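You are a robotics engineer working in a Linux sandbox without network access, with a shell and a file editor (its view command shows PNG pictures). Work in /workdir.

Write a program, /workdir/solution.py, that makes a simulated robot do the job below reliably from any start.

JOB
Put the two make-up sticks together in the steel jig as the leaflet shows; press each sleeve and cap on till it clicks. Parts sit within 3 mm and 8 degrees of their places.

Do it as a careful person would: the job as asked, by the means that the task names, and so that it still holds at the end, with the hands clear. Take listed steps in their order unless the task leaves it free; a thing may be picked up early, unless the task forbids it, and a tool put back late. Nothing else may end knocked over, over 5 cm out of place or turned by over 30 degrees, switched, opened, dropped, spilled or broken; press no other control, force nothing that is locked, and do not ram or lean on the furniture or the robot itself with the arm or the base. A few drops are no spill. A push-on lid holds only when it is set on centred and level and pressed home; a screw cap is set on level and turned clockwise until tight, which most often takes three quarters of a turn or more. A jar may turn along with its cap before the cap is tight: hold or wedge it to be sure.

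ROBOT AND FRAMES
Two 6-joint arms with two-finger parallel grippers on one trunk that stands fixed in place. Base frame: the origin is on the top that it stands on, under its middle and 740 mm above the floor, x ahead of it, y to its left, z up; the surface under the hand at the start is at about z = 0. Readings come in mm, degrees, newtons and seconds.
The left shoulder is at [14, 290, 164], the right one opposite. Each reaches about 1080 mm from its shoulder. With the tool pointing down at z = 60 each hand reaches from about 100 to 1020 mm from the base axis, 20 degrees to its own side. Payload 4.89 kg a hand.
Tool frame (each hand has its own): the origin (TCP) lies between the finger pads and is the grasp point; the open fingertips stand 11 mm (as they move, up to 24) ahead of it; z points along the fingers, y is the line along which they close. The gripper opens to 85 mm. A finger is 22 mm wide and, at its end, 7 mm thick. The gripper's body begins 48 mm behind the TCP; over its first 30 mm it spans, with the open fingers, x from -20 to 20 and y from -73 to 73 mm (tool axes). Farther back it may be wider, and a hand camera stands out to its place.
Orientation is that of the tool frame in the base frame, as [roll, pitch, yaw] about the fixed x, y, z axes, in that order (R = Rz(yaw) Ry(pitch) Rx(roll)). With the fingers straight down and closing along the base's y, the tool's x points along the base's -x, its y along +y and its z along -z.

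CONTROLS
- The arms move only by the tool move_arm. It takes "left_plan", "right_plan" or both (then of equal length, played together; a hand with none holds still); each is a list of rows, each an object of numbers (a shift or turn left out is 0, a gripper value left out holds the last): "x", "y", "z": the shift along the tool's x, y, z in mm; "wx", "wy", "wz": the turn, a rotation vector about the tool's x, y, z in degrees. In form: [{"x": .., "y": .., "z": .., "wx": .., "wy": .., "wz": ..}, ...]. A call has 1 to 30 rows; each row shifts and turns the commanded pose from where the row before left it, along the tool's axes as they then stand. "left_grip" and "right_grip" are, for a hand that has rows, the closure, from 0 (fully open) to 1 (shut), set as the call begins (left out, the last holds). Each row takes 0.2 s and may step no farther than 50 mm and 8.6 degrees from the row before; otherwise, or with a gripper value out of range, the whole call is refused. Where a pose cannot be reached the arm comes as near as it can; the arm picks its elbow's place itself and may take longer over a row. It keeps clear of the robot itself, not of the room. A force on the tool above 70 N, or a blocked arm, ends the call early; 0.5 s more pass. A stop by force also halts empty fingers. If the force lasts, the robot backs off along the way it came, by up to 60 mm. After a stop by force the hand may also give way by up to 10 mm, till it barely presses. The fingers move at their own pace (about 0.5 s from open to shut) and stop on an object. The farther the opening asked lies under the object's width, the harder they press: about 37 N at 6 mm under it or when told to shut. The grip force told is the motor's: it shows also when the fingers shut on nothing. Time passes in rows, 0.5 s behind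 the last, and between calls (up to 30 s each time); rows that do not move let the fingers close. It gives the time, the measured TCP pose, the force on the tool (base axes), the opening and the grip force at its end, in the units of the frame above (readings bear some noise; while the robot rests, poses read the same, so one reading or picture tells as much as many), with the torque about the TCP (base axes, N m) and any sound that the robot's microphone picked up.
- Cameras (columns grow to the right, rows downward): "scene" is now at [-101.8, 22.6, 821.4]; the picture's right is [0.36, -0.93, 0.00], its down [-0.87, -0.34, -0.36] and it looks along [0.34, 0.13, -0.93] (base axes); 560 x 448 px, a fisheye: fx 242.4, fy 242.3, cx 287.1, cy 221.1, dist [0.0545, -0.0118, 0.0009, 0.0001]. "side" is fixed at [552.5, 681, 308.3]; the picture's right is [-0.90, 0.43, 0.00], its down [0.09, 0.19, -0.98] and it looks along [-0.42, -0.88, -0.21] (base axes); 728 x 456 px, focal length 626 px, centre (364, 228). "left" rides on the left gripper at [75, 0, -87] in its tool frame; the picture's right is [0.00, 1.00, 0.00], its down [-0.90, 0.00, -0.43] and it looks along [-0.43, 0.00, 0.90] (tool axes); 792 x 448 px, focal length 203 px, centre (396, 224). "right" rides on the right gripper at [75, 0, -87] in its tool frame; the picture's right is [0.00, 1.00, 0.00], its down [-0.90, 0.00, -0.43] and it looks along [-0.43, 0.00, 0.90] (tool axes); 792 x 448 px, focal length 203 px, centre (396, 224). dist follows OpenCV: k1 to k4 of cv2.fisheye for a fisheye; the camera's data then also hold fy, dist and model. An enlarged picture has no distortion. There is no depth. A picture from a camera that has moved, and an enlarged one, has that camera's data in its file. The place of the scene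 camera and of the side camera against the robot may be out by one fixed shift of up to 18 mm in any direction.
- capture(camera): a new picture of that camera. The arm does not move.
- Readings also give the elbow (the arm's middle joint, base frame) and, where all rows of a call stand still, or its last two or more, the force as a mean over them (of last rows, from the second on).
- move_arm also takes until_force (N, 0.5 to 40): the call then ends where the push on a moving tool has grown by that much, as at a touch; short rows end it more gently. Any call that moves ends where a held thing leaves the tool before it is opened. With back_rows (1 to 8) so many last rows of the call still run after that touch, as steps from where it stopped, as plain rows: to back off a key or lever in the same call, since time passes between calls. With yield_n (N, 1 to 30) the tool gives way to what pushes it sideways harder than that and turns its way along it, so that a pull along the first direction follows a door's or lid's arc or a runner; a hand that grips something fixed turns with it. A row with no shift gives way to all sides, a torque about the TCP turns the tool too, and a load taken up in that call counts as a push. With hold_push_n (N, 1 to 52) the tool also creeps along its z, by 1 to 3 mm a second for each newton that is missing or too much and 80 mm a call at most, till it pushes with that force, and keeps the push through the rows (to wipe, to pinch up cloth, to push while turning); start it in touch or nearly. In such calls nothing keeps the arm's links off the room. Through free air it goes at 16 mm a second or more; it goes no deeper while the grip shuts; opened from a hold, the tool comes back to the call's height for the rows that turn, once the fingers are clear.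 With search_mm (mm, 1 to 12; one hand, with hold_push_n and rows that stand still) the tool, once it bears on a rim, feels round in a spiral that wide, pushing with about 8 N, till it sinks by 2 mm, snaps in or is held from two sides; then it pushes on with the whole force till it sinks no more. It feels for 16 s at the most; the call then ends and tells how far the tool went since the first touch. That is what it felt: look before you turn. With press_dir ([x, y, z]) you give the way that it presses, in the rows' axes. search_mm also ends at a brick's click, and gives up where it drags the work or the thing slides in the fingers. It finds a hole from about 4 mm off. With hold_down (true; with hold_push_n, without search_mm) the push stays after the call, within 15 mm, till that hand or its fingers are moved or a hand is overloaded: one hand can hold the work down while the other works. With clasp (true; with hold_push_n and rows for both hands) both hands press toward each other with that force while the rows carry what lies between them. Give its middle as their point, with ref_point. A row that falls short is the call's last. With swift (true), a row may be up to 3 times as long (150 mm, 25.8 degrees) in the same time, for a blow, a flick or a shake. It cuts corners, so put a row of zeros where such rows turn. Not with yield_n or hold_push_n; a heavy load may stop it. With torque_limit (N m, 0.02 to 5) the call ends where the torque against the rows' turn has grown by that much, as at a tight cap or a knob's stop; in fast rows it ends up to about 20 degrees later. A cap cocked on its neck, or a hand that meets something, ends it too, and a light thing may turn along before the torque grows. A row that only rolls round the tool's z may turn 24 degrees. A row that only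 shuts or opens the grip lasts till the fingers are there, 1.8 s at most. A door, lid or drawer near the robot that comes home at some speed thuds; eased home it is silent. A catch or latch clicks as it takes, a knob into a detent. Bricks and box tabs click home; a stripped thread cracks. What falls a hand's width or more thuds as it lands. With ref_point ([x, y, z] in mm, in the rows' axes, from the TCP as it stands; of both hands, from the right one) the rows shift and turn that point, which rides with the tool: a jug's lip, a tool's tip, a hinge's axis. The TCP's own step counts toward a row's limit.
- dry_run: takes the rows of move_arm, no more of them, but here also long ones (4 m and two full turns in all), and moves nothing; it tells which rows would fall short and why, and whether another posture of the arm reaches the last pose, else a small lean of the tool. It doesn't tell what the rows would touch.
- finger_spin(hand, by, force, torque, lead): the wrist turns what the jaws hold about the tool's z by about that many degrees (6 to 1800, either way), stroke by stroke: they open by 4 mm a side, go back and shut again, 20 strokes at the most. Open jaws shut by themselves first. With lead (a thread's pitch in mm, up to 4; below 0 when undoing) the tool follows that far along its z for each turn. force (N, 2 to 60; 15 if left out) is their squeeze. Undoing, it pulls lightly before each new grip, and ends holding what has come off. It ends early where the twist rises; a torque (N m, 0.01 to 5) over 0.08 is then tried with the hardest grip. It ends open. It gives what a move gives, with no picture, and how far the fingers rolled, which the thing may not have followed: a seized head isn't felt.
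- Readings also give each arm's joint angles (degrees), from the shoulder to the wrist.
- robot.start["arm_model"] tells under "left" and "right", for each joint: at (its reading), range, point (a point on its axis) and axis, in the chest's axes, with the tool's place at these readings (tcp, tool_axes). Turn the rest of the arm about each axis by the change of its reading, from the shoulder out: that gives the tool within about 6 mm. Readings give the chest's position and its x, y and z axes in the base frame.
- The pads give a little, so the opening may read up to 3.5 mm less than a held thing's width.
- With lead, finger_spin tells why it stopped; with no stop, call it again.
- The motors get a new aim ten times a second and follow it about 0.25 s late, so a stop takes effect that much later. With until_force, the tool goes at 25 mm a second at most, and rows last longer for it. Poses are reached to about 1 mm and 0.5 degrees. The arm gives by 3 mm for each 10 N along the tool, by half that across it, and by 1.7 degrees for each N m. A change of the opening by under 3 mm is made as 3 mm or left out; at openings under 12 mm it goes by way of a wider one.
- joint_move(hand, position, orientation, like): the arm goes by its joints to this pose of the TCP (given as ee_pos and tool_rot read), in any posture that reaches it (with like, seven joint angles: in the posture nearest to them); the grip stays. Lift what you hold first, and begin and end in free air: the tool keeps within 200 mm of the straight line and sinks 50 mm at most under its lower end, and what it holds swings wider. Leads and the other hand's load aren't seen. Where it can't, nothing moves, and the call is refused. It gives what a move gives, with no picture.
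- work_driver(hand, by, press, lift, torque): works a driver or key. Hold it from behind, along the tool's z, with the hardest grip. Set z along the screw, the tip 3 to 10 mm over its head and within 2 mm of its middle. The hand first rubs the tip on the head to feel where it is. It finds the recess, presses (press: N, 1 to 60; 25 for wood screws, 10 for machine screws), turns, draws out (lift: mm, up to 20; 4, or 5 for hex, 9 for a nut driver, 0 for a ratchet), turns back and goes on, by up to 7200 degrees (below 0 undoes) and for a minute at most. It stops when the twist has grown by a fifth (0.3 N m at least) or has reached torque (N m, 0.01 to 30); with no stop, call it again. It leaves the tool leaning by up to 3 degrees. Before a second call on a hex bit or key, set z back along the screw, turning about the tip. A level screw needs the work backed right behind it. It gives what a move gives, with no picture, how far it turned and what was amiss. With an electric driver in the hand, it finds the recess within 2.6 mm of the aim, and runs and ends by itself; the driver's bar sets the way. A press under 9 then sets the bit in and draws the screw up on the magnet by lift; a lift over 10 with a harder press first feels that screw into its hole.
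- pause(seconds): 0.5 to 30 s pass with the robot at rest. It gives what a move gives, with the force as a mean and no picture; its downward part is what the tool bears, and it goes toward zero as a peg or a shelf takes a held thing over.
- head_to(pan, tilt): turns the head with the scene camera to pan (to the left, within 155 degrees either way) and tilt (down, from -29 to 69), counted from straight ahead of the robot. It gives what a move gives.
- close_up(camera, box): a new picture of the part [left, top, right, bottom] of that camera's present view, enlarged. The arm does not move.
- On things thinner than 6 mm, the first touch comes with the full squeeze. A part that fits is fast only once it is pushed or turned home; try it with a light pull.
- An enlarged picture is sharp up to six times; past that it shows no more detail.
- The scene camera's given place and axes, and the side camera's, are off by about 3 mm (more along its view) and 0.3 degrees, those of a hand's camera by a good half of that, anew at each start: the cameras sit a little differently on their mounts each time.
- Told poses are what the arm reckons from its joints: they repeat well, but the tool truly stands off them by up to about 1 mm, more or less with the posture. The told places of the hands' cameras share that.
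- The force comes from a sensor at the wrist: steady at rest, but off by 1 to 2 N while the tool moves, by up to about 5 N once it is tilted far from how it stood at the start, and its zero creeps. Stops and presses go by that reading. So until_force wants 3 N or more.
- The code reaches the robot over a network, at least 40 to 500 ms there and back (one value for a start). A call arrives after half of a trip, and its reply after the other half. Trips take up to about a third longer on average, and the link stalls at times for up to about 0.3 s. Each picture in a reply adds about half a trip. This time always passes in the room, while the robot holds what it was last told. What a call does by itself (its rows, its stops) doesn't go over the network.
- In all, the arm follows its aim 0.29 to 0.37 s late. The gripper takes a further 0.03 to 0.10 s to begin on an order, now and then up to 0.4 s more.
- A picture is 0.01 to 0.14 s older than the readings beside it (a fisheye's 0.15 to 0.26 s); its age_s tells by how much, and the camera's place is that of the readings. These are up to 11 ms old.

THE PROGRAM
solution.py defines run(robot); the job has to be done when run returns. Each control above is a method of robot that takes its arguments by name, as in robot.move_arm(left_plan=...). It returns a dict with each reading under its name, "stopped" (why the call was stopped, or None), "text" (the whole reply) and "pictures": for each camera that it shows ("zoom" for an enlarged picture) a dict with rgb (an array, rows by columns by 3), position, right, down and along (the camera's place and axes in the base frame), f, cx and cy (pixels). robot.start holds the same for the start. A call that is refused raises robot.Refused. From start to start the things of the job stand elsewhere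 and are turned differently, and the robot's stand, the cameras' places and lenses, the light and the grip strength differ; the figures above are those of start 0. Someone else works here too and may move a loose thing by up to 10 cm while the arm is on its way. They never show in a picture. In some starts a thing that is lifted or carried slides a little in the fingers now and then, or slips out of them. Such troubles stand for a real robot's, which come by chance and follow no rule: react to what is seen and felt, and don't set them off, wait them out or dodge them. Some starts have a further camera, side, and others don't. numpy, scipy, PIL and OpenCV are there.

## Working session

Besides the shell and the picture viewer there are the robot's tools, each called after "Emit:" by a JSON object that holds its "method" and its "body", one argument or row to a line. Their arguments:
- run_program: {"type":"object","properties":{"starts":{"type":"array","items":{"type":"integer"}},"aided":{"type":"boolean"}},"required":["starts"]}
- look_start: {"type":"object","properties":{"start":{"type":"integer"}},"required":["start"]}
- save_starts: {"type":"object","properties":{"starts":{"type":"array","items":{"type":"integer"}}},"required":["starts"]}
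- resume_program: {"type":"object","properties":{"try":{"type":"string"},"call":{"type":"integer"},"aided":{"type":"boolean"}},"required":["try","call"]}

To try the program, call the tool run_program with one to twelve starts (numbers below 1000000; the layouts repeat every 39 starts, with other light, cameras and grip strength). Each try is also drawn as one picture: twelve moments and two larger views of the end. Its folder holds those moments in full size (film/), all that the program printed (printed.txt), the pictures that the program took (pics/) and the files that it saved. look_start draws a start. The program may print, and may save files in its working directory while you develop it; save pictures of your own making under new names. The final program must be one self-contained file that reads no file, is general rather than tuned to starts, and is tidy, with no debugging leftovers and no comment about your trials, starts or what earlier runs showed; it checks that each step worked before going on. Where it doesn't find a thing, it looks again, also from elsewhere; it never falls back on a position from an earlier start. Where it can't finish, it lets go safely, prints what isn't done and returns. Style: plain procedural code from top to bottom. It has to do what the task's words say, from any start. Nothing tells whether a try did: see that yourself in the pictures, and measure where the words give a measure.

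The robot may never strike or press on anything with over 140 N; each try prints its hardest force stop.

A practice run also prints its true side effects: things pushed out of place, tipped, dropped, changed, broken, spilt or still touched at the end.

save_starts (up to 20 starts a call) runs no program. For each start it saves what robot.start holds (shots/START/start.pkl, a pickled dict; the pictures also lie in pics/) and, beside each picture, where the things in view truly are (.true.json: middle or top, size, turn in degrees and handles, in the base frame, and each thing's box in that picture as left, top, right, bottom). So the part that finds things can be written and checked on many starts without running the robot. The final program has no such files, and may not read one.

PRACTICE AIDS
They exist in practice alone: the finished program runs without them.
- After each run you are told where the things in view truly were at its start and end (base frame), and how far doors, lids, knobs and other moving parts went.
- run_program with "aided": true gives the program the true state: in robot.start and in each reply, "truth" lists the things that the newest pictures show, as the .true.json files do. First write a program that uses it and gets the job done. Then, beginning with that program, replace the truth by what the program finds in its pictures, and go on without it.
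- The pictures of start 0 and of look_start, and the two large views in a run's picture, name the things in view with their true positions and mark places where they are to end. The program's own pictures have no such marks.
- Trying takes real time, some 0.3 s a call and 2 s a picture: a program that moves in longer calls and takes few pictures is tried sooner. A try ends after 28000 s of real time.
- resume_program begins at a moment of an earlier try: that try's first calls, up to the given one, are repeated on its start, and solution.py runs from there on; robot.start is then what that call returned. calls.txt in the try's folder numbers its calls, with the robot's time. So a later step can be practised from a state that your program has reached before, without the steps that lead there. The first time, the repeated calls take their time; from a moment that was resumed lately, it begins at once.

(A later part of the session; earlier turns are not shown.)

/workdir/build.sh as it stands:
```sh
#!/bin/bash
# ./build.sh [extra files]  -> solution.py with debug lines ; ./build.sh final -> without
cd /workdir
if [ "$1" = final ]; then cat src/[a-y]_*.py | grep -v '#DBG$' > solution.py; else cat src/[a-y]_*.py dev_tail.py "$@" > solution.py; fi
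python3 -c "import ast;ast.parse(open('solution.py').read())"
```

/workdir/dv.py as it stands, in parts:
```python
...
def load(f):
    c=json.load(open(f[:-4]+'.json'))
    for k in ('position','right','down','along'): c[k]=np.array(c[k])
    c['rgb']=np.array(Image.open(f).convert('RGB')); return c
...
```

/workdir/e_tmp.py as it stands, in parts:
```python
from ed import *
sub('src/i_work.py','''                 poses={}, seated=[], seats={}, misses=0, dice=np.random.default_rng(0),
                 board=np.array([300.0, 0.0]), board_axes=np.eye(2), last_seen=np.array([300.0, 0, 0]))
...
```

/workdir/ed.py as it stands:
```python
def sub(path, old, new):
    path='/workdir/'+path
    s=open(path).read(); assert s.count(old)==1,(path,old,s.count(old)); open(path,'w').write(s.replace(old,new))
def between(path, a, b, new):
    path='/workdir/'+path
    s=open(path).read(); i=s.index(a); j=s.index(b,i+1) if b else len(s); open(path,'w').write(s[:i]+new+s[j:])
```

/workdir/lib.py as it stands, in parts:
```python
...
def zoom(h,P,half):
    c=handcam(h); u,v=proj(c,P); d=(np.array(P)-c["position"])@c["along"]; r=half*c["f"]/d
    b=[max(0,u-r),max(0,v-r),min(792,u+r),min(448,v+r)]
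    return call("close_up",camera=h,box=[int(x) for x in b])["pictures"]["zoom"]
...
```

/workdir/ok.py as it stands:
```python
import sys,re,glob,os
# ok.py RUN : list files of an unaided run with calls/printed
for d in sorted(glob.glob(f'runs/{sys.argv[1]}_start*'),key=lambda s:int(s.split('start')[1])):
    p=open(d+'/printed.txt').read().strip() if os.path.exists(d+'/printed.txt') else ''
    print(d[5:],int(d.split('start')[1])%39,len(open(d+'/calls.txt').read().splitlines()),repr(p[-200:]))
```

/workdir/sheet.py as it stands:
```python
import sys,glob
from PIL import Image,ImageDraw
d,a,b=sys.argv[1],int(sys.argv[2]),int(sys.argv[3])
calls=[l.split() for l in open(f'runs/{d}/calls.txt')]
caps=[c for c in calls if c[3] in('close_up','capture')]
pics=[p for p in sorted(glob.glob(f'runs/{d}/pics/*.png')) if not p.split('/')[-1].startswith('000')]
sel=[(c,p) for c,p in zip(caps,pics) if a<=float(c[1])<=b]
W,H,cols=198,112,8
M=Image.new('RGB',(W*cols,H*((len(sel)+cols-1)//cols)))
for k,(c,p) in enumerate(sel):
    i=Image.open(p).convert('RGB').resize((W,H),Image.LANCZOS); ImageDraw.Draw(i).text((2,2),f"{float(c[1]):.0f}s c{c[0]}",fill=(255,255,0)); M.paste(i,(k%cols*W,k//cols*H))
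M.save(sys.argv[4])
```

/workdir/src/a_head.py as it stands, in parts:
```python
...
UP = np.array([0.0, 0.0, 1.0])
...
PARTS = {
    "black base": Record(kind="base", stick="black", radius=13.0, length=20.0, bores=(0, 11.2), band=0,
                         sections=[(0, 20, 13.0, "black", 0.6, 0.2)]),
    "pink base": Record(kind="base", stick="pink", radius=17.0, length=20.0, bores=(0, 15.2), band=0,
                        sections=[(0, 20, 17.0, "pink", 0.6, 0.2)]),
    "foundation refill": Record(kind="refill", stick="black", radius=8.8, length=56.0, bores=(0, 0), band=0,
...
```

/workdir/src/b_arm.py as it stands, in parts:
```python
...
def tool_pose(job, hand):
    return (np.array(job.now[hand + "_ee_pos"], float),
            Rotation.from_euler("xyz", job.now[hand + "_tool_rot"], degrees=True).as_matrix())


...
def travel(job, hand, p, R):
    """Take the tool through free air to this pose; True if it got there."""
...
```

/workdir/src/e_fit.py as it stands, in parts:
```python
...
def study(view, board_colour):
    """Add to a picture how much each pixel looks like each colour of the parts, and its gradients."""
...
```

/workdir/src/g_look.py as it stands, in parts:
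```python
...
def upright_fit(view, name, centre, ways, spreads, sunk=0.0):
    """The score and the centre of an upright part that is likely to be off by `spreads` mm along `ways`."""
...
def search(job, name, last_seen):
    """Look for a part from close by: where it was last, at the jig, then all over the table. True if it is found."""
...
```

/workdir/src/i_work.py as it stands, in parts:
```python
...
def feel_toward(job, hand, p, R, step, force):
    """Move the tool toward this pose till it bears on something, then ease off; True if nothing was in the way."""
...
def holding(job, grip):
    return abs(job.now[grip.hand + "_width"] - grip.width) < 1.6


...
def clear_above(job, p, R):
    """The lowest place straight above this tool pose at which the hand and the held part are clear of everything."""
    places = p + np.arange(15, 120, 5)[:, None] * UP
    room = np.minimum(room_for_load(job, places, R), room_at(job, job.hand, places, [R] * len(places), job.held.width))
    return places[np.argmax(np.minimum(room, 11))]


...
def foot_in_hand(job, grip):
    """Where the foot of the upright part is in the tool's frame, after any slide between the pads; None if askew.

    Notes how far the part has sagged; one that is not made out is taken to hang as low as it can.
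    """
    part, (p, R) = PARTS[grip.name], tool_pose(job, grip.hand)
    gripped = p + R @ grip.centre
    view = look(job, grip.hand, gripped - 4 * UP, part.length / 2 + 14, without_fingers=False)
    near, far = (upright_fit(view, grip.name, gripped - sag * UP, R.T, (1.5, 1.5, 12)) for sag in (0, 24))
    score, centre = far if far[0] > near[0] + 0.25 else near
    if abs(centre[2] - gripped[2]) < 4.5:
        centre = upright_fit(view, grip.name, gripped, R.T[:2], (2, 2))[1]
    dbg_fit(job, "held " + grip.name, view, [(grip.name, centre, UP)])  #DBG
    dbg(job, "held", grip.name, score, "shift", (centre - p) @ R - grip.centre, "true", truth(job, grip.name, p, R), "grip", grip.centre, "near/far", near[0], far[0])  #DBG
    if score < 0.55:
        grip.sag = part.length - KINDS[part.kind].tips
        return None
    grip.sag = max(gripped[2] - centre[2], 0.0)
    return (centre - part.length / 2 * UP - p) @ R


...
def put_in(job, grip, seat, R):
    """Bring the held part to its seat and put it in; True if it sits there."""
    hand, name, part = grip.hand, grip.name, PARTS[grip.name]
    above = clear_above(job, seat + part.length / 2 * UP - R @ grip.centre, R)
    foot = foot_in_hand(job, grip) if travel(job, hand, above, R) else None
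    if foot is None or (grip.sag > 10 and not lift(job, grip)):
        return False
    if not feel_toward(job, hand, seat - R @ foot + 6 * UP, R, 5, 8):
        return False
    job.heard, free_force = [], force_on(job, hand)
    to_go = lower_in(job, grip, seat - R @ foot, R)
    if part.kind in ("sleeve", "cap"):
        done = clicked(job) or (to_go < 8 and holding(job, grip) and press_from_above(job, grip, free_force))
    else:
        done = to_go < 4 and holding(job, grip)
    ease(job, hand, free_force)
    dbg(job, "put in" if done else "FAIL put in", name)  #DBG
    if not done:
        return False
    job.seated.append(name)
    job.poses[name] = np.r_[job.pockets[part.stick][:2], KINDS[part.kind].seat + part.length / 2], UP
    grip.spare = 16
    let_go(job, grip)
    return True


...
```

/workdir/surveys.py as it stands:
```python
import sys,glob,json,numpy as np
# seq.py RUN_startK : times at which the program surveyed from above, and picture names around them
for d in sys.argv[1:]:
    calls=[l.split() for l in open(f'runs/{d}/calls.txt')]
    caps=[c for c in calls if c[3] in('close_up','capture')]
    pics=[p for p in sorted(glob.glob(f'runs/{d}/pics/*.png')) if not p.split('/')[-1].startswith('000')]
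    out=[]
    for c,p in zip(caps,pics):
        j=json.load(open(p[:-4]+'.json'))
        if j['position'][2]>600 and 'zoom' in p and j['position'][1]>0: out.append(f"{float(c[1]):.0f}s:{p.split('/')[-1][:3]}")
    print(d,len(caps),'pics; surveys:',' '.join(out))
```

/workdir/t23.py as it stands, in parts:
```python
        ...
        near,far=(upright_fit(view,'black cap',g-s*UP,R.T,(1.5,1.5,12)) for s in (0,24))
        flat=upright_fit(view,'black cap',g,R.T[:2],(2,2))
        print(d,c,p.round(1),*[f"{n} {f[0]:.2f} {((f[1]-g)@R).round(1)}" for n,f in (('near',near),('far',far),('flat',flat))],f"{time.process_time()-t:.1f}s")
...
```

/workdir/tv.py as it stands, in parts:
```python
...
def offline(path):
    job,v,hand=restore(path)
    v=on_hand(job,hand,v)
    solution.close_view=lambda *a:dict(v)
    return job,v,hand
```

```bash
cd /workdir && cat > goes.py <<'E'
import sys,glob,json,numpy as np
# goes.py RUN... : per start, the number of looks at a held part (8 = every part at the first go), grouped by zoom (part)
for r in sys.argv[1:]:
    out=[]
    for d in sorted(glob.glob(f'runs/{r}_start*'),key=lambda s:int(s.split('start')[1])):
        seq=[]
        for f in sorted(glob.glob(d+'/pics/*zoom.json')):
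            j=json.load(open(f)); v=(224-j['cy'])/j['f']
            if j['position'][2]<300 and 0.10<v<0.22 and abs(j['cx']-396)<25 and j['f']>650 and j['down'][2]>0.4: seq.append(round(j['f']))
        out.append(f"{d.split('start')[1]}:{len(seq)}"+('' if len(seq)<=9 else str(seq)))
    print(r,' '.join(out))
E
python3 goes.py 023 024 025 028
```

```text
023 1014:10[1020, 1261, 1009, 1261, 668, 756, 811, 936, 732, 833] 1015:10[1009, 1279, 1020, 1261, 663, 756, 803, 946, 738, 833] 1016:10[1279, 998, 1261, 663, 756, 811, 936, 936, 732, 841] 1017:12[1009, 1009, 1261, 1009, 1261, 663, 756, 811, 936, 732, 841, 841] 1018:12[1009, 1009, 1009, 1279, 998, 1261, 668, 756, 803, 936, 732, 833] 1019:11[1020, 1009, 1261, 1020, 1261, 658, 756, 803, 926, 732, 833] 1020:10[1009, 1279, 1009, 1279, 663, 763, 811, 926, 732, 833] 1021:11[1009, 1261, 1009, 1020, 1261, 658, 750, 803, 936, 732, 841] 1022:11[1009, 1020, 1279, 998, 1261, 658, 756, 818, 936, 732, 833] 1023:9 1024:11[1009, 1261, 1009, 1261, 663, 756, 811, 936, 726, 726, 841] 1025:10[1009, 1020, 1261, 1261, 668, 756, 803, 936, 732, 841]
024 1026:10[1009, 1279, 1020, 1261, 663, 750, 803, 936, 732, 841] 1027:11[1009, 1279, 1009, 1261, 658, 750, 811, 998, 936, 732, 841] 1028:10[1009, 1261, 1009, 1279, 663, 756, 811, 936, 726, 825] 1029:10[1020, 1261, 1009, 1261, 658, 756, 811, 936, 726, 833] 1030:10[1009, 1261, 1009, 1261, 663, 750, 811, 926, 732, 841] 1031:12[1020, 1009, 1261, 1009, 1009, 1261, 663, 750, 818, 936, 726, 841] 1032:10[1020, 1261, 1009, 1244, 663, 756, 811, 936, 732, 833] 1033:10[1020, 1261, 1009, 1261, 668, 756, 803, 936, 732, 841] 1034:9 1035:9 1036:10[1020, 1261, 998, 1261, 663, 756, 818, 936, 732, 841] 1037:11[1009, 1009, 1261, 1261, 663, 750, 998, 811, 936, 738, 833]
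025 1038:10[1009, 1279, 1009, 1261, 658, 756, 811, 936, 732, 833] 1039:9 1040:9 1041:10[1009, 1279, 1009, 1261, 663, 750, 811, 936, 732, 841] 1042:11[1009, 1009, 1261, 1261, 663, 756, 811, 936, 726, 726, 841] 1043:9 1044:10[1020, 1261, 1009, 1261, 668, 756, 818, 936, 732, 841] 1045:10[1020, 1279, 1009, 1261, 668, 756, 811, 936, 738, 833] 1046:10[1009, 1261, 1009, 1244, 668, 756, 811, 936, 732, 841] 1047:10[1009, 1279, 1009, 1261, 663, 756, 803, 936, 732, 732] 1048:10[1009, 1261, 1009, 1261, 663, 756, 811, 936, 732, 841] 1049:11[998, 1261, 998, 1244, 966, 668, 756, 811, 936, 726, 841]
028 1050:23[1009, 1261, 1009, 1261, 668, 744, 811, 936, 732, 732, 732, 732, 738, 738, 732, 732, 732, 732, 726, 726, 732, 732, 841] 1051:11[1009, 1261, 1009, 1244, 663, 750, 811, 926, 732, 732, 833] 1052:10[1009, 1261, 1009, 1261, 663, 756, 803, 936, 732, 841] 1053:10[1009, 1261, 1009, 1261, 668, 750, 811, 936, 732, 833] 1054:18[1009, 1279, 1261, 658, 750, 803, 936, 732, 732, 732, 732, 732, 732, 726, 726, 732, 732, 841] 1055:12[1020, 1009, 1261, 1009, 1261, 663, 750, 803, 926, 726, 726, 841] 1056:10[1009, 1279, 1009, 1261, 658, 750, 803, 926, 738, 833] 1057:9 1058:11[1009, 1261, 998, 1020, 1261, 663, 756, 811, 946, 726, 833] 1059:12[1009, 1261, 1009, 1261, 1261, 663, 756, 811, 936, 732, 732, 833] 1060:11[1020, 1261, 1009, 1261, 663, 756, 811, 926, 732, 726, 841] 1061:11[1009, 1279, 1009, 1261, 668, 750, 811, 936, 738, 738, 841]
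```

```bash
cd /workdir && python3 - <<'E'
import re,glob,numpy as np,collections
np.set_printoptions(precision=1,suppress=True,linewidth=200)
D=collections.defaultdict(list)
for f in sorted(glob.glob('runs/018_*/log.txt')+glob.glob('runs/02[012]_*/log.txt')):
    L=open(f).read().splitlines()
    for i,l in enumerate(L):
        m=re.search(r'held (\w+ \w+) ([\d.]+) shift \[([^\]]*)\]',l)
        if not m: continue
        sh=np.array([float(x) for x in m.group(3).split()])
        nxt=[x for x in L[i+1:i+14]]
        end=next((k for k,x in enumerate(nxt) if 'put in '+m.group(1) in x),None)
        if end is None: continue
        D[m.group(1)].append((sh[0],sh[1],any(' search ' in x for x in nxt[:end]),'FAIL' in nxt[end]))
for k,v in D.items():
    v=np.array(v,float); print(f"{k:18s} n={len(v)} x mean {v[:,0].mean():.2f} sd {v[:,0].std():.2f} y sd {v[:,1].std():.2f} searches {v[:,2].sum():.0f} fails {v[:,3].sum():.0f}")
v=np.array(D['black cap'],float); o=np.argsort(v[:,0]); print(v[o,0]); print(v[o,2].astype(int))
E
```

```text
black base         n=26 x mean 0.01 sd 0.50 y sd 1.06 searches 9 fails 0
pink base          n=26 x mean 0.15 sd 0.53 y sd 0.98 searches 8 fails 0
foundation refill  n=26 x mean 0.39 sd 0.79 y sd 0.94 searches 6 fails 0
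blush refill       n=26 x mean 0.29 sd 0.61 y sd 0.91 searches 3 fails 0
slim sleeve        n=24 x mean -0.08 sd 0.79 y sd 0.82 searches 11 fails 0
wide sleeve        n=23 x mean 0.19 sd 0.89 y sd 0.94 searches 13 fails 0
black cap          n=24 x mean 0.10 sd 0.74 y sd 0.91 searches 6 fails 0
pink cap           n=25 x mean -0.01 sd 0.57 y sd 1.05 searches 10 fails 1
[-1.8 -1.6 -0.9 -0.4 -0.2 -0.2 -0.2 -0.1 -0.1 -0.  -0.   0.1  0.1  0.2  0.4  0.6  0.6  0.6  0.6  0.7  0.8  0.8  1.1  1.3]
[1 1 0 0 0 1 0 0 0 0 0 0 0 0 0 0 0 0 1 1 0 0 1 0]
```

```bash
cd /workdir && python3 - <<'E'
from ed import *
sub('src/i_work.py','''    above = clear_above(job, seat + part.length / 2 * UP - R @ grip.centre, R)
    foot = foot_in_hand(job, grip) if travel(job, hand, above, R) else None
''','''    on_seat = seat + part.length / 2 * UP - R @ grip.centre
    if not travel(job, hand, clear_above(job, on_seat, R), R):
        return False
    feel_toward(job, hand, on_seat + (part.radius + 17 + grip.sag) * UP, R, 5, 6)
    foot = foot_in_hand(job, grip) if holding(job, grip) else None
''')
sub('src/i_work.py','gripped, R.T[:2], (2, 2))[1]','gripped, R.T[:2], (1.25, 2))[1]')
E
./build.sh && sed -i 's/R.T\[:2\],(2,2))/R.T[:2],(1.25,2))/' t23.py && python3 t23.py | sed 's/near.*flat/flat/' && cat > t24.py <<'E'
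from tv import *
import multiprocessing as mp,collections
def one(f):
    job,v,hand=offline(f); g=pickle.load(open(f,'rb'))[0]['held']
    p,R=tool_pose(job,hand); c=p+R@g.centre; view=study(dict(v),job.colour[hand])
    return g.name,[((upright_fit(view,g.name,c,R.T[:2],s)[1]-c)@R)[0] for s in ((2,2),(1.25,2))]
fs=sorted(glob.glob('runs/018_*/f*held*.pkl')+glob.glob('runs/02[012]_*/f*held*.pkl'))
with mp.Pool(8) as P: r=P.map(one,fs)
for n in PARTS:
    x=np.array([b for a,b in r if a==n]); print(f"{n:18s} sd old {x[:,0].std():.2f} new {x[:,1].std():.2f}  changed>0.7:",[tuple(y.round(1).tolist()) for y in x if abs(y[0]-y[1])>0.7])
E
OMP_NUM_THREADS=1 python3 t24.py
```

```text
028_start1050 296 [285.6 -70.6 164.6] flat 0.59 [ 0.3 -0.9  0. ] 0.3s
028_start1050 304 [285.1 -70.3 164.4] flat 0.57 [ 0.2 -0.9  0. ] 0.3s
028_start1050 336 [285.8 -71.6 164.2] flat 0.58 [ 0.5 -0.5 -0. ] 0.3s
028_start1050 344 [285.3 -71.  168.8] flat 0.55 [ 0.5 -0.4  0. ] 0.3s
028_start1050 549 [286.1 -72.  164.6] flat 0.82 [-1.8 -0.3 -0. ] 0.3s
028_start1050 557 [285.7 -72.4 164.5] flat 0.80 [-1.8 -0.4 -0. ] 0.3s
028_start1054 348 [286.4  28.2 170.1] flat 0.81 [-1.8  0.2 -0. ] 0.3s
028_start1054 356 [285.3  28.4 170.1] flat 0.61 [ 0.4  0.4 -0. ] 0.3s
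028_start1054 515 [286.7  27.1 162.5] flat 0.61 [-0.8  0.1 -0. ] 0.3s
028_start1054 522 [285.5  27.6 163. ] flat 0.59 [-1.  0.  0.] 0.3s
black base         sd old 0.50 new 0.45  changed>0.7: []
pink base          sd old 0.53 new 0.44  changed>0.7: [(0.9, 0.2)]
foundation refill  sd old 0.79 new 0.66  changed>0.7: [(1.0, -0.5), (-1.1, 0.5), (-1.2, 0.6)]
blush refill       sd old 0.61 new 0.58  changed>0.7: []
slim sleeve        sd old 0.79 new 0.67  changed>0.7: [(-2.2, -1.1)]
wide sleeve        sd old 0.88 new 0.70  changed>0.7: [(1.8, 0.3), (1.3, 0.1)]
black cap          sd old 0.74 new 0.42  changed>0.7: [(-1.8, 0.5), (-1.6, 0.3)]
pink cap           sd old 0.61 new 0.56  changed>0.7: [(-1.2, -0.4)]
```

```bash
cd /workdir && ./build.sh final && python3 lint.py && cp solution.py old/final_v3.py
```

```text
unused top set()
1548 lines
```

Emit:
{"method": "run_program", "body": {
  "starts": [1050,1054,1062,1063,1064,1065,1066,1067,1068,1069,1070,1071]
}}

```text
start 1050: the program ran to its end; ended at 752 s after 376 calls; force stops 0; side effects: none; picture: runs/029_start1050/film.png
truly, at the start (base frame, mm): black twist base middle [165.0, 70.0, 14.0], turned -2.0 degrees; foundation refill middle [211.0, 84.0, 36.0], turned 75.0 degrees; pink twist base middle [207.0, -144.0, 18.0], turned 62.0 degrees; blush refill middle [145.0, -215.0, 12.0], turned 90.0 degrees; slim gold sleeve middle [404.0, -37.0, 19.0], turned -150.0 degrees; black stick cap middle [385.0, 29.0, 21.0], turned 123.0 degrees; wide gold sleeve middle [203.0, -357.0, 26.0], turned 155.0 degrees; pink stick cap middle [391.0, -186.0, 25.0], turned -153.0 degrees; stick leaflet middle [585.0, -125.0, 133.0], turned -92.0 degrees; blue work board middle [316.0, -105.0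, 7.0], turned -90.0 degrees; steel jig middle [286.0, -105.0, 18.0], turned -90.0 degrees
truly, at the end (base frame, mm): black twist base middle [286.0, -72.0, 30.0], turned 101.0 degrees; foundation refill middle [286.0, -73.0, 55.0], turned -135.0 degrees; pink twist base middle [287.0, -138.0, 30.0], turned -102.0 degrees; blush refill middle [287.0, -138.0, 51.0], turned -117.0 degrees; slim gold sleeve middle [286.0, -72.0, 57.0], turned 81.0 degrees; black stick cap middle [286.0, -72.0, 65.0], turned 61.0 degrees; wide gold sleeve middle [287.0, -138.0, 53.0], turned 5.0 degrees; pink stick cap middle [287.0, -138.0, 61.0], turned 120.0 degrees

start 1054: the program ran to its end; ended at 747 s after 381 calls; force stops 0; side effects: none; picture: runs/029_start1054/film.png
truly, at the start (base frame, mm): black twist base middle [293.0, 99.0, 18.0], turned 178.0 degrees; foundation refill middle [395.0, 59.0, 36.0], turned 153.0 degrees; pink twist base middle [268.0, -272.0, 18.0], turned -26.0 degrees; blush refill middle [429.0, -39.0, 32.0], turned 48.0 degrees; slim gold sleeve middle [397.0, 241.0, 19.0], turned -176.0 degrees; black stick cap middle [396.0, 117.0, 21.0], turned -75.0 degrees; wide gold sleeve middle [227.0, 169.0, 26.0], turned -115.0 degrees; pink stick cap middle [441.0, 21.0, 25.0], turned 117.0 degrees; stick leaflet middle [595.0, -12.0, 133.0], turned -85.0 degrees; blue work board middle [316.0, -5.0, 7.0], turned -90.0 degrees; steel jig middle [286.0, -5.0, 18.0], turned -90.0 degrees
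truly, at the end (base frame, mm): black twist base middle [286.0, 29.0, 30.0], turned -138.0 degrees; foundation refill middle [286.0, 28.0, 55.0], turned -60.0 degrees; pink twist base middle [286.0, -37.0, 30.0], turned -114.0 degrees; blush refill middle [287.0, -37.0, 51.0], turned 146.0 degrees; slim gold sleeve middle [286.0, 29.0, 57.0], turned -53.0 degrees; black stick cap middle [286.0, 29.0, 65.0], turned 100.0 degrees; wide gold sleeve middle [286.0, -37.0, 53.0], turned 107.0 degrees; pink stick cap middle [286.0, -37.0, 61.0], turned 54.0 degrees

start 1062: the program ran to its end; ended at 942 s after 437 calls; force stops 0; side effects: none; picture: runs/029_start1062/film.png
truly, at the start (base frame, mm): black twist base middle [158.0, 127.0, 18.0], turned 39.0 degrees; foundation refill middle [354.0, 158.0, 36.0], turned -179.0 degrees; pink twist base middle [150.0, -87.0, 18.0], turned 120.0 degrees; blush refill middle [317.0, 23.0, 32.0], turned -45.0 degrees; slim gold sleeve middle [289.0, 453.0, 11.0], turned -91.0 degrees; black stick cap middle [165.0, 49.0, 21.0], turned 162.0 degrees; wide gold sleeve middle [253.0, -46.0, 26.0], turned -174.0 degrees; pink stick cap middle [375.0, 14.0, 25.0], turned -173.0 degrees; stick leaflet middle [538.0, 136.0, 133.0], turned -85.0 degrees; blue work board middle [266.0, 95.0, 7.0], turned -90.0 degrees; steel jig middle [236.0, 95.0, 18.0], turned -90.0 degrees
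truly, at the end (base frame, mm): black twist base middle [236.0, 128.0, 30.0], turned 173.0 degrees; foundation refill middle [236.0, 128.0, 55.0], turned -28.0 degrees; pink twist base middle [236.0, 62.0, 30.0], turned -30.0 degrees; blush refill middle [236.0, 62.0, 51.0], turned -180.0 degrees; slim gold sleeve middle [236.0, 128.0, 57.0], turned -129.0 degrees; black stick cap middle [236.0, 128.0, 65.0], turned 25.0 degrees; wide gold sleeve middle [236.0, 62.0, 53.0], turned 7.0 degrees; pink stick cap middle [236.0, 62.0, 61.0], turned -76.0 degrees

start 1063: the program ran to its end; ended at 657 s after 347 calls; force stops 0; side effects: none; picture: runs/029_start1063/film.png
truly, at the start (base frame, mm): black twist base middle [428.0, 248.0, 18.0], turned 128.0 degrees; foundation refill middle [283.0, 241.0, 36.0], turned -26.0 degrees; pink twist base middle [356.0, 73.0, 18.0], turned -126.0 degrees; blush refill middle [199.0, -72.0, 32.0], turned 4.0 degrees; slim gold sleeve middle [199.0, -25.0, 19.0], turned 178.0 degrees; black stick cap middle [380.0, 158.0, 21.0], turned 178.0 degrees; wide gold sleeve middle [423.0, -271.0, 26.0], turned -174.0 degrees; pink stick cap middle [270.0, -280.0, 25.0], turned -170.0 degrees; stick leaflet middle [591.0, -19.0, 133.0], turned -92.0 degrees
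truly, at the end (base frame, mm): black twist base middle [286.0, 28.0, 30.0], turned -142.0 degrees; foundation refill middle [286.0, 28.0, 55.0], turned 122.0 degrees; pink twist base middle [286.0, -38.0, 30.0], turned 38.0 degrees; blush refill middle [286.0, -38.0, 51.0], turned -160.0 degrees; slim gold sleeve middle [286.0, 28.0, 57.0], turned 69.0 degrees; black stick cap middle [286.0, 28.0, 65.0], turned -163.0 degrees; wide gold sleeve middle [286.0, -38.0, 53.0], turned 36.0 degrees; pink stick cap middle [286.0, -38.0, 61.0], turned -51.0 degrees

start 1064: the program ran to its end; ended at 814 s after 385 calls; force stops 0; side effects: none; picture: runs/029_start1064/film.png
truly, at the start (base frame, mm): black twist base middle [313.0, 108.0, 18.0], turned 132.0 degrees; foundation refill middle [423.0, 98.0, 36.0], turned -28.0 degrees; pink twist base middle [187.0, -261.0, 18.0], turned -46.0 degrees; blush refill middle [195.0, -145.0, 32.0], turned -131.0 degrees; slim gold sleeve middle [341.0, 266.0, 19.0], turned 142.0 degrees; black stick cap middle [437.0, 39.0, 21.0], turned -147.0 degrees; wide gold sleeve middle [373.0, -55.0, 26.0], turned -3.0 degrees; pink stick cap middle [415.0, -201.0, 25.0], turned -140.0 degrees; stick leaflet middle [590.0, 36.0, 133.0], turned -94.0 degrees; blue work board middle [316.0, -5.0, 7.0], turned -90.0 degrees; steel jig middle [286.0, -5.0, 18.0], turned -90.0 degrees
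truly, at the end (base frame, mm): black twist base middle [286.0, 28.0, 30.0], turned 145.0 degrees; foundation refill middle [285.0, 27.0, 55.0], turned -13.0 degrees; pink twist base middle [286.0, -38.0, 30.0], turned -17.0 degrees; blush refill middle [286.0, -39.0, 51.0], turned 67.0 degrees; slim gold sleeve middle [286.0, 28.0, 57.0], turned -130.0 degrees; black stick cap middle [286.0, 28.0, 65.0], turned 55.0 degrees; wide gold sleeve middle [286.0, -38.0, 53.0], turned 176.0 degrees; pink stick cap middle [286.0, -38.0, 61.0], turned 122.0 degrees

start 1065: the program ran to its end; ended at 810 s after 425 calls; force stops 0; side effects: none; picture: runs/029_start1065/film.png
truly, at the start (base frame, mm): black twist base middle [359.0, 332.0, 15.0], turned 165.0 degrees; foundation refill middle [287.0, 316.0, 36.0], turned 111.0 degrees; pink twist base middle [386.0, -225.0, 18.0], turned -152.0 degrees; blush refill middle [144.0, -202.0, 12.0], turned -89.0 degrees; slim gold sleeve middle [444.0, 231.0, 19.0], turned -175.0 degrees; black stick cap middle [371.0, 221.0, 21.0], turned -178.0 degrees; wide gold sleeve middle [437.0, 165.0, 26.0], turned 75.0 degrees; pink stick cap middle [414.0, -41.0, 25.0], turned 150.0 degrees; stick leaflet middle [577.0, 11.0, 133.0], turned -91.0 degrees; blue work board middle [316.0, 45.0, 7.0], turned -90.0 degrees; steel jig middle [286.0, 45.0, 18.0], turned -90.0 degrees
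truly, at the end (base frame, mm): black twist base middle [286.0, 77.0, 30.0], turned 160.0 degrees; foundation refill middle [287.0, 77.0, 55.0], turned 138.0 degrees; pink twist base middle [286.0, 11.0, 30.0], turned 46.0 degrees; blush refill middle [286.0, 11.0, 51.0], turned -151.0 degrees; slim gold sleeve middle [286.0, 77.0, 57.0], turned 109.0 degrees; black stick cap middle [286.0, 77.0, 65.0], turned 137.0 degrees; wide gold sleeve middle [286.0, 11.0, 53.0], turned -146.0 degrees; pink stick cap middle [286.0, 11.0, 61.0], turned 53.0 degrees

start 1066: the program ran to its end; ended at 734 s after 378 calls; force stops 0; side effects: none; picture: runs/029_start1066/film.png
truly, at the start (base frame, mm): black twist base middle [200.0, -99.0, 18.0], turned 133.0 degrees; foundation refill middle [140.0, 128.0, 28.0], turned -43.0 degrees; pink twist base middle [222.0, -194.0, 18.0], turned 88.0 degrees; blush refill middle [181.0, -360.0, 32.0], turned -45.0 degrees; slim gold sleeve middle [442.0, -143.0, 19.0], turned 155.0 degrees; black stick cap middle [442.0, 83.0, 21.0], turned -133.0 degrees; wide gold sleeve middle [368.0, -22.0, 26.0], turned -105.0 degrees; pink stick cap middle [354.0, -155.0, 25.0], turned 151.0 degrees; stick leaflet middle [596.0, -116.0, 133.0], turned -88.0 degrees; blue work board middle [316.0, -105.0, 7.0], turned -90.0 degrees; steel jig middle [286.0, -105.0, 18.0], turned -90.0 degrees
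truly, at the end (base frame, mm): black twist base middle [287.0, -71.0, 30.0], turned -168.0 degrees; foundation refill middle [287.0, -71.0, 55.0], turned -12.0 degrees; pink twist base middle [287.0, -138.0, 30.0], turned 11.0 degrees; blush refill middle [287.0, -138.0, 51.0], turned -109.0 degrees; slim gold sleeve middle [287.0, -71.0, 57.0], turned 123.0 degrees; black stick cap middle [287.0, -71.0, 65.0], turned -37.0 degrees; wide gold sleeve middle [287.0, -138.0, 53.0], turned 86.0 degrees; pink stick cap middle [287.0, -138.0, 61.0], turned -118.0 degrees

start 1067: the program ran to its end; ended at 754 s after 351 calls; force stops 0; side effects: none; picture: runs/029_start1067/film.png
truly, at the start (base frame, mm): black twist base middle [444.0, -106.0, 18.0], turned 89.0 degrees; foundation refill middle [181.0, 240.0, 36.0], turned -95.0 degrees; pink twist base middle [233.0, -290.0, 17.0], turned -84.0 degrees; blush refill middle [381.0, -261.0, 32.0], turned 142.0 degrees; slim gold sleeve middle [407.0, 253.0, 19.0], turned 105.0 degrees; black stick cap middle [357.0, 95.0, 21.0], turned -77.0 degrees; wide gold sleeve middle [207.0, 52.0, 26.0], turned 17.0 degrees; pink stick cap middle [196.0, -196.0, 25.0], turned -65.0 degrees; stick leaflet middle [595.0, 31.0, 133.0], turned -86.0 degrees; blue work board middle [316.0, -5.0, 7.0], turned -90.0 degrees; steel jig middle [286.0, -5.0, 18.0], turned -90.0 degrees
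truly, at the end (base frame, mm): black twist base middle [286.0, 28.0, 30.0], turned 166.0 degrees; foundation refill middle [286.0, 27.0, 55.0], turned 69.0 degrees; pink twist base middle [286.0, -38.0, 30.0], turned -179.0 degrees; blush refill middle [286.0, -38.0, 51.0], turned 6.0 degrees; slim gold sleeve middle [286.0, 28.0, 57.0], turned -160.0 degrees; black stick cap middle [286.0, 28.0, 65.0], turned 51.0 degrees; wide gold sleeve middle [286.0, -38.0, 53.0], turned -163.0 degrees; pink stick cap middle [286.0, -38.0, 61.0], turned -38.0 degrees

start 1068: the program ran to its end; ended at 853 s after 383 calls; force stops 0; side effects: none; picture: runs/029_start1068/film.png
truly, at the start (base frame, mm): black twist base middle [299.0, 73.0, 18.0], turned 46.0 degrees; foundation refill middle [199.0, -72.0, 36.0], turned -63.0 degrees; pink twist base middle [257.0, -318.0, 18.0], turned -164.0 degrees; blush refill middle [135.0, -287.0, 12.0], turned 93.0 degrees; slim gold sleeve middle [197.0, 114.0, 19.0], turned -147.0 degrees; black stick cap middle [200.0, -147.0, 21.0], turned -84.0 degrees; wide gold sleeve middle [363.0, -149.0, 26.0], turned -151.0 degrees; pink stick cap middle [344.0, 24.0, 25.0], turned 98.0 degrees; stick leaflet middle [583.0, -50.0, 133.0], turned -91.0 degrees; blue work board middle [316.0, -55.0, 7.0], turned -90.0 degrees; steel jig middle [286.0, -55.0, 18.0], turned -90.0 degrees
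truly, at the end (base frame, mm): black twist base middle [287.0, -22.0, 30.0], turned 116.0 degrees; foundation refill middle [288.0, -22.0, 55.0], turned 117.0 degrees; pink twist base middle [287.0, -88.0, 30.0], turned 166.0 degrees; blush refill middle [287.0, -89.0, 51.0], turned 180.0 degrees; slim gold sleeve middle [287.0, -22.0, 57.0], turned -58.0 degrees; black stick cap middle [287.0, -22.0, 65.0], turned -51.0 degrees; wide gold sleeve middle [287.0, -88.0, 53.0], turned 59.0 degrees; pink stick cap middle [287.0, -88.0, 61.0], turned 39.0 degrees

start 1069: the program ran to its end; ended at 794 s after 403 calls; force stops 0; side effects: none; picture: runs/029_start1069/film.png
truly, at the start (base frame, mm): black twist base middle [215.0, 94.0, 18.0], turned -16.0 degrees; foundation refill middle [109.0, 193.0, 36.0], turned 175.0 degrees; pink twist base middle [305.0, -92.0, 18.0], turned -12.0 degrees; blush refill middle [219.0, -265.0, 32.0], turned 83.0 degrees; slim gold sleeve middle [342.0, 30.0, 19.0], turned -174.0 degrees; black stick cap middle [317.0, 132.0, 21.0], turned 118.0 degrees; wide gold sleeve middle [301.0, -319.0, 15.0], turned -1.0 degrees; pink stick cap middle [326.0, -196.0, 25.0], turned -17.0 degrees; stick leaflet middle [497.0, 34.0, 133.0], turned -89.0 degrees; blue work board middle [216.0, -5.0, 7.0], turned -90.0 degrees; steel jig middle [186.0, -5.0, 18.0], turned -90.0 degrees
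truly, at the end (base frame, mm): black twist base middle [186.0, 28.0, 30.0], turned 15.0 degrees; foundation refill middle [186.0, 28.0, 55.0], turned -15.0 degrees; pink twist base middle [186.0, -38.0, 30.0], turned -123.0 degrees; blush refill middle [186.0, -38.0, 51.0], turned -66.0 degrees; slim gold sleeve middle [186.0, 28.0, 57.0], turned -46.0 degrees; black stick cap middle [186.0, 28.0, 65.0], turned -120.0 degrees; wide gold sleeve middle [186.0, -38.0, 53.0], turned -93.0 degrees; pink stick cap middle [186.0, -38.0, 61.0], turned 112.0 degrees

start 1070: the program ran to its end; ended at 892 s after 400 calls; force stops 0; side effects: none; picture: runs/029_start1070/film.png
truly, at the start (base frame, mm): black twist base middle [175.0, -77.0, 18.0], turned -134.0 degrees; foundation refill middle [137.0, 248.0, 36.0], turned 162.0 degrees; pink twist base middle [120.0, -115.0, 16.0], turned -170.0 degrees; blush refill middle [367.0, -190.0, 32.0], turned -166.0 degrees; slim gold sleeve middle [350.0, 102.0, 19.0], turned 145.0 degrees; black stick cap middle [373.0, 250.0, 21.0], turned -89.0 degrees; wide gold sleeve middle [394.0, 16.0, 26.0], turned -128.0 degrees; pink stick cap middle [189.0, -255.0, 17.0], turned -11.0 degrees; stick leaflet middle [536.0, 34.0, 133.0], turned -90.0 degrees; blue work board middle [266.0, 45.0, 7.0], turned -90.0 degrees; steel jig middle [236.0, 45.0, 18.0], turned -90.0 degrees
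truly, at the end (base frame, mm): black twist base middle [236.0, 78.0, 30.0], turned 4.0 degrees; foundation refill middle [236.0, 78.0, 55.0], turned -149.0 degrees; pink twist base middle [236.0, 13.0, 30.0], turned -154.0 degrees; blush refill middle [236.0, 13.0, 51.0], turned 58.0 degrees; slim gold sleeve middle [236.0, 78.0, 57.0], turned -129.0 degrees; black stick cap middle [236.0, 78.0, 65.0], turned 159.0 degrees; wide gold sleeve middle [236.0, 13.0, 53.0], turned 111.0 degrees; pink stick cap middle [236.0, 13.0, 61.0], turned 120.0 degrees

start 1071: the program ran to its end; ended at 658 s after 359 calls; force stops 0; side effects: none; picture: runs/029_start1071/film.png
truly, at the start (base frame, mm): black twist base middle [307.0, 105.0, 18.0], turned -85.0 degrees; foundation refill middle [94.0, 114.0, 36.0], turned -180.0 degrees; pink twist base middle [303.0, -252.0, 18.0], turned 51.0 degrees; blush refill middle [323.0, -88.0, 32.0], turned 15.0 degrees; slim gold sleeve middle [328.0, -132.0, 19.0], turned 176.0 degrees; black stick cap middle [193.0, 206.0, 21.0], turned 138.0 degrees; wide gold sleeve middle [310.0, -314.0, 26.0], turned 10.0 degrees; pink stick cap middle [322.0, -193.0, 25.0], turned -116.0 degrees; stick leaflet middle [496.0, -98.0, 133.0], turned -91.0 degrees; blue work board middle [216.0, -55.0, 7.0], turned -90.0 degrees; steel jig middle [186.0, -55.0, 18.0], turned -90.0 degrees
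truly, at the end (base frame, mm): black twist base middle [186.0, -22.0, 30.0], turned -39.0 degrees; foundation refill middle [187.0, -22.0, 55.0], turned -60.0 degrees; pink twist base middle [186.0, -88.0, 30.0], turned 67.0 degrees; blush refill middle [186.0, -89.0, 51.0], turned -180.0 degrees; slim gold sleeve middle [186.0, -22.0, 57.0], turned 124.0 degrees; black stick cap middle [186.0, -22.0, 65.0], turned -130.0 degrees; wide gold sleeve middle [186.0, -88.0, 53.0], turned -155.0 degrees; pink stick cap middle [186.0, -88.0, 61.0], turned -174.0 degrees
```

```bash
cd /workdir; python3 ok.py 029 | awk '{print $1,$3,$4}' | tr '\n' ';'; echo; python3 - <<'E'
import glob,json,collections
names={(655,675):'f.refill',(720,741):'b.cap',(742,770):'blush',(800,820):'slim',(824,845):'p.cap',(920,950):'wide'}
for d in sorted(glob.glob('runs/029_start*')):
    c=collections.Counter()
    for f in sorted(glob.glob(d+'/pics/*zoom.json')):
        j=json.load(open(f)); v=(224-j['cy'])/j['f']
        if j['position'][2]<300 and 0.10<v<0.22 and abs(j['cx']-396)<25 and j['down'][2]>0.4:
            c.update(n for (a,b),n in names.items() if a<=j['f']<=b)
    print(d[-4:],{k:v for k,v in c.items() if v>1},end='; ')
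E
echo; python3 surveys.py $(ls runs | grep ^029)
```

```text
029_start1050 376 '';029_start1054 381 '';029_start1062 437 '';029_start1063 347 '';029_start1064 385 '';029_start1065 425 '';029_start1066 378 '';029_start1067 351 '';029_start1068 383 '';029_start1069 403 '';029_start1070 400 '';029_start1071 359 '';
1050 {}; 1054 {}; 1062 {}; 1063 {}; 1064 {}; 1065 {'wide': 2}; 1066 {}; 1067 {}; 1068 {}; 1069 {}; 1070 {}; 1071 {}; 
029_start1050 53 pics; surveys: 21s:015
029_start1054 62 pics; surveys: 20s:015 245s:153
029_start1062 73 pics; surveys: 24s:015 674s:352 755s:398
029_start1063 47 pics; surveys: 18s:014
029_start1064 56 pics; surveys: 22s:015 195s:126
029_start1065 52 pics; surveys: 18s:014
029_start1066 51 pics; surveys: 21s:015
029_start1067 49 pics; surveys: 20s:015
029_start1068 53 pics; surveys: 21s:015 249s:141
029_start1069 56 pics; surveys: 21s:015 115s:078
029_start1070 58 pics; surveys: 23s:015 182s:104
029_start1071 54 pics; surveys: 20s:015 121s:083
```

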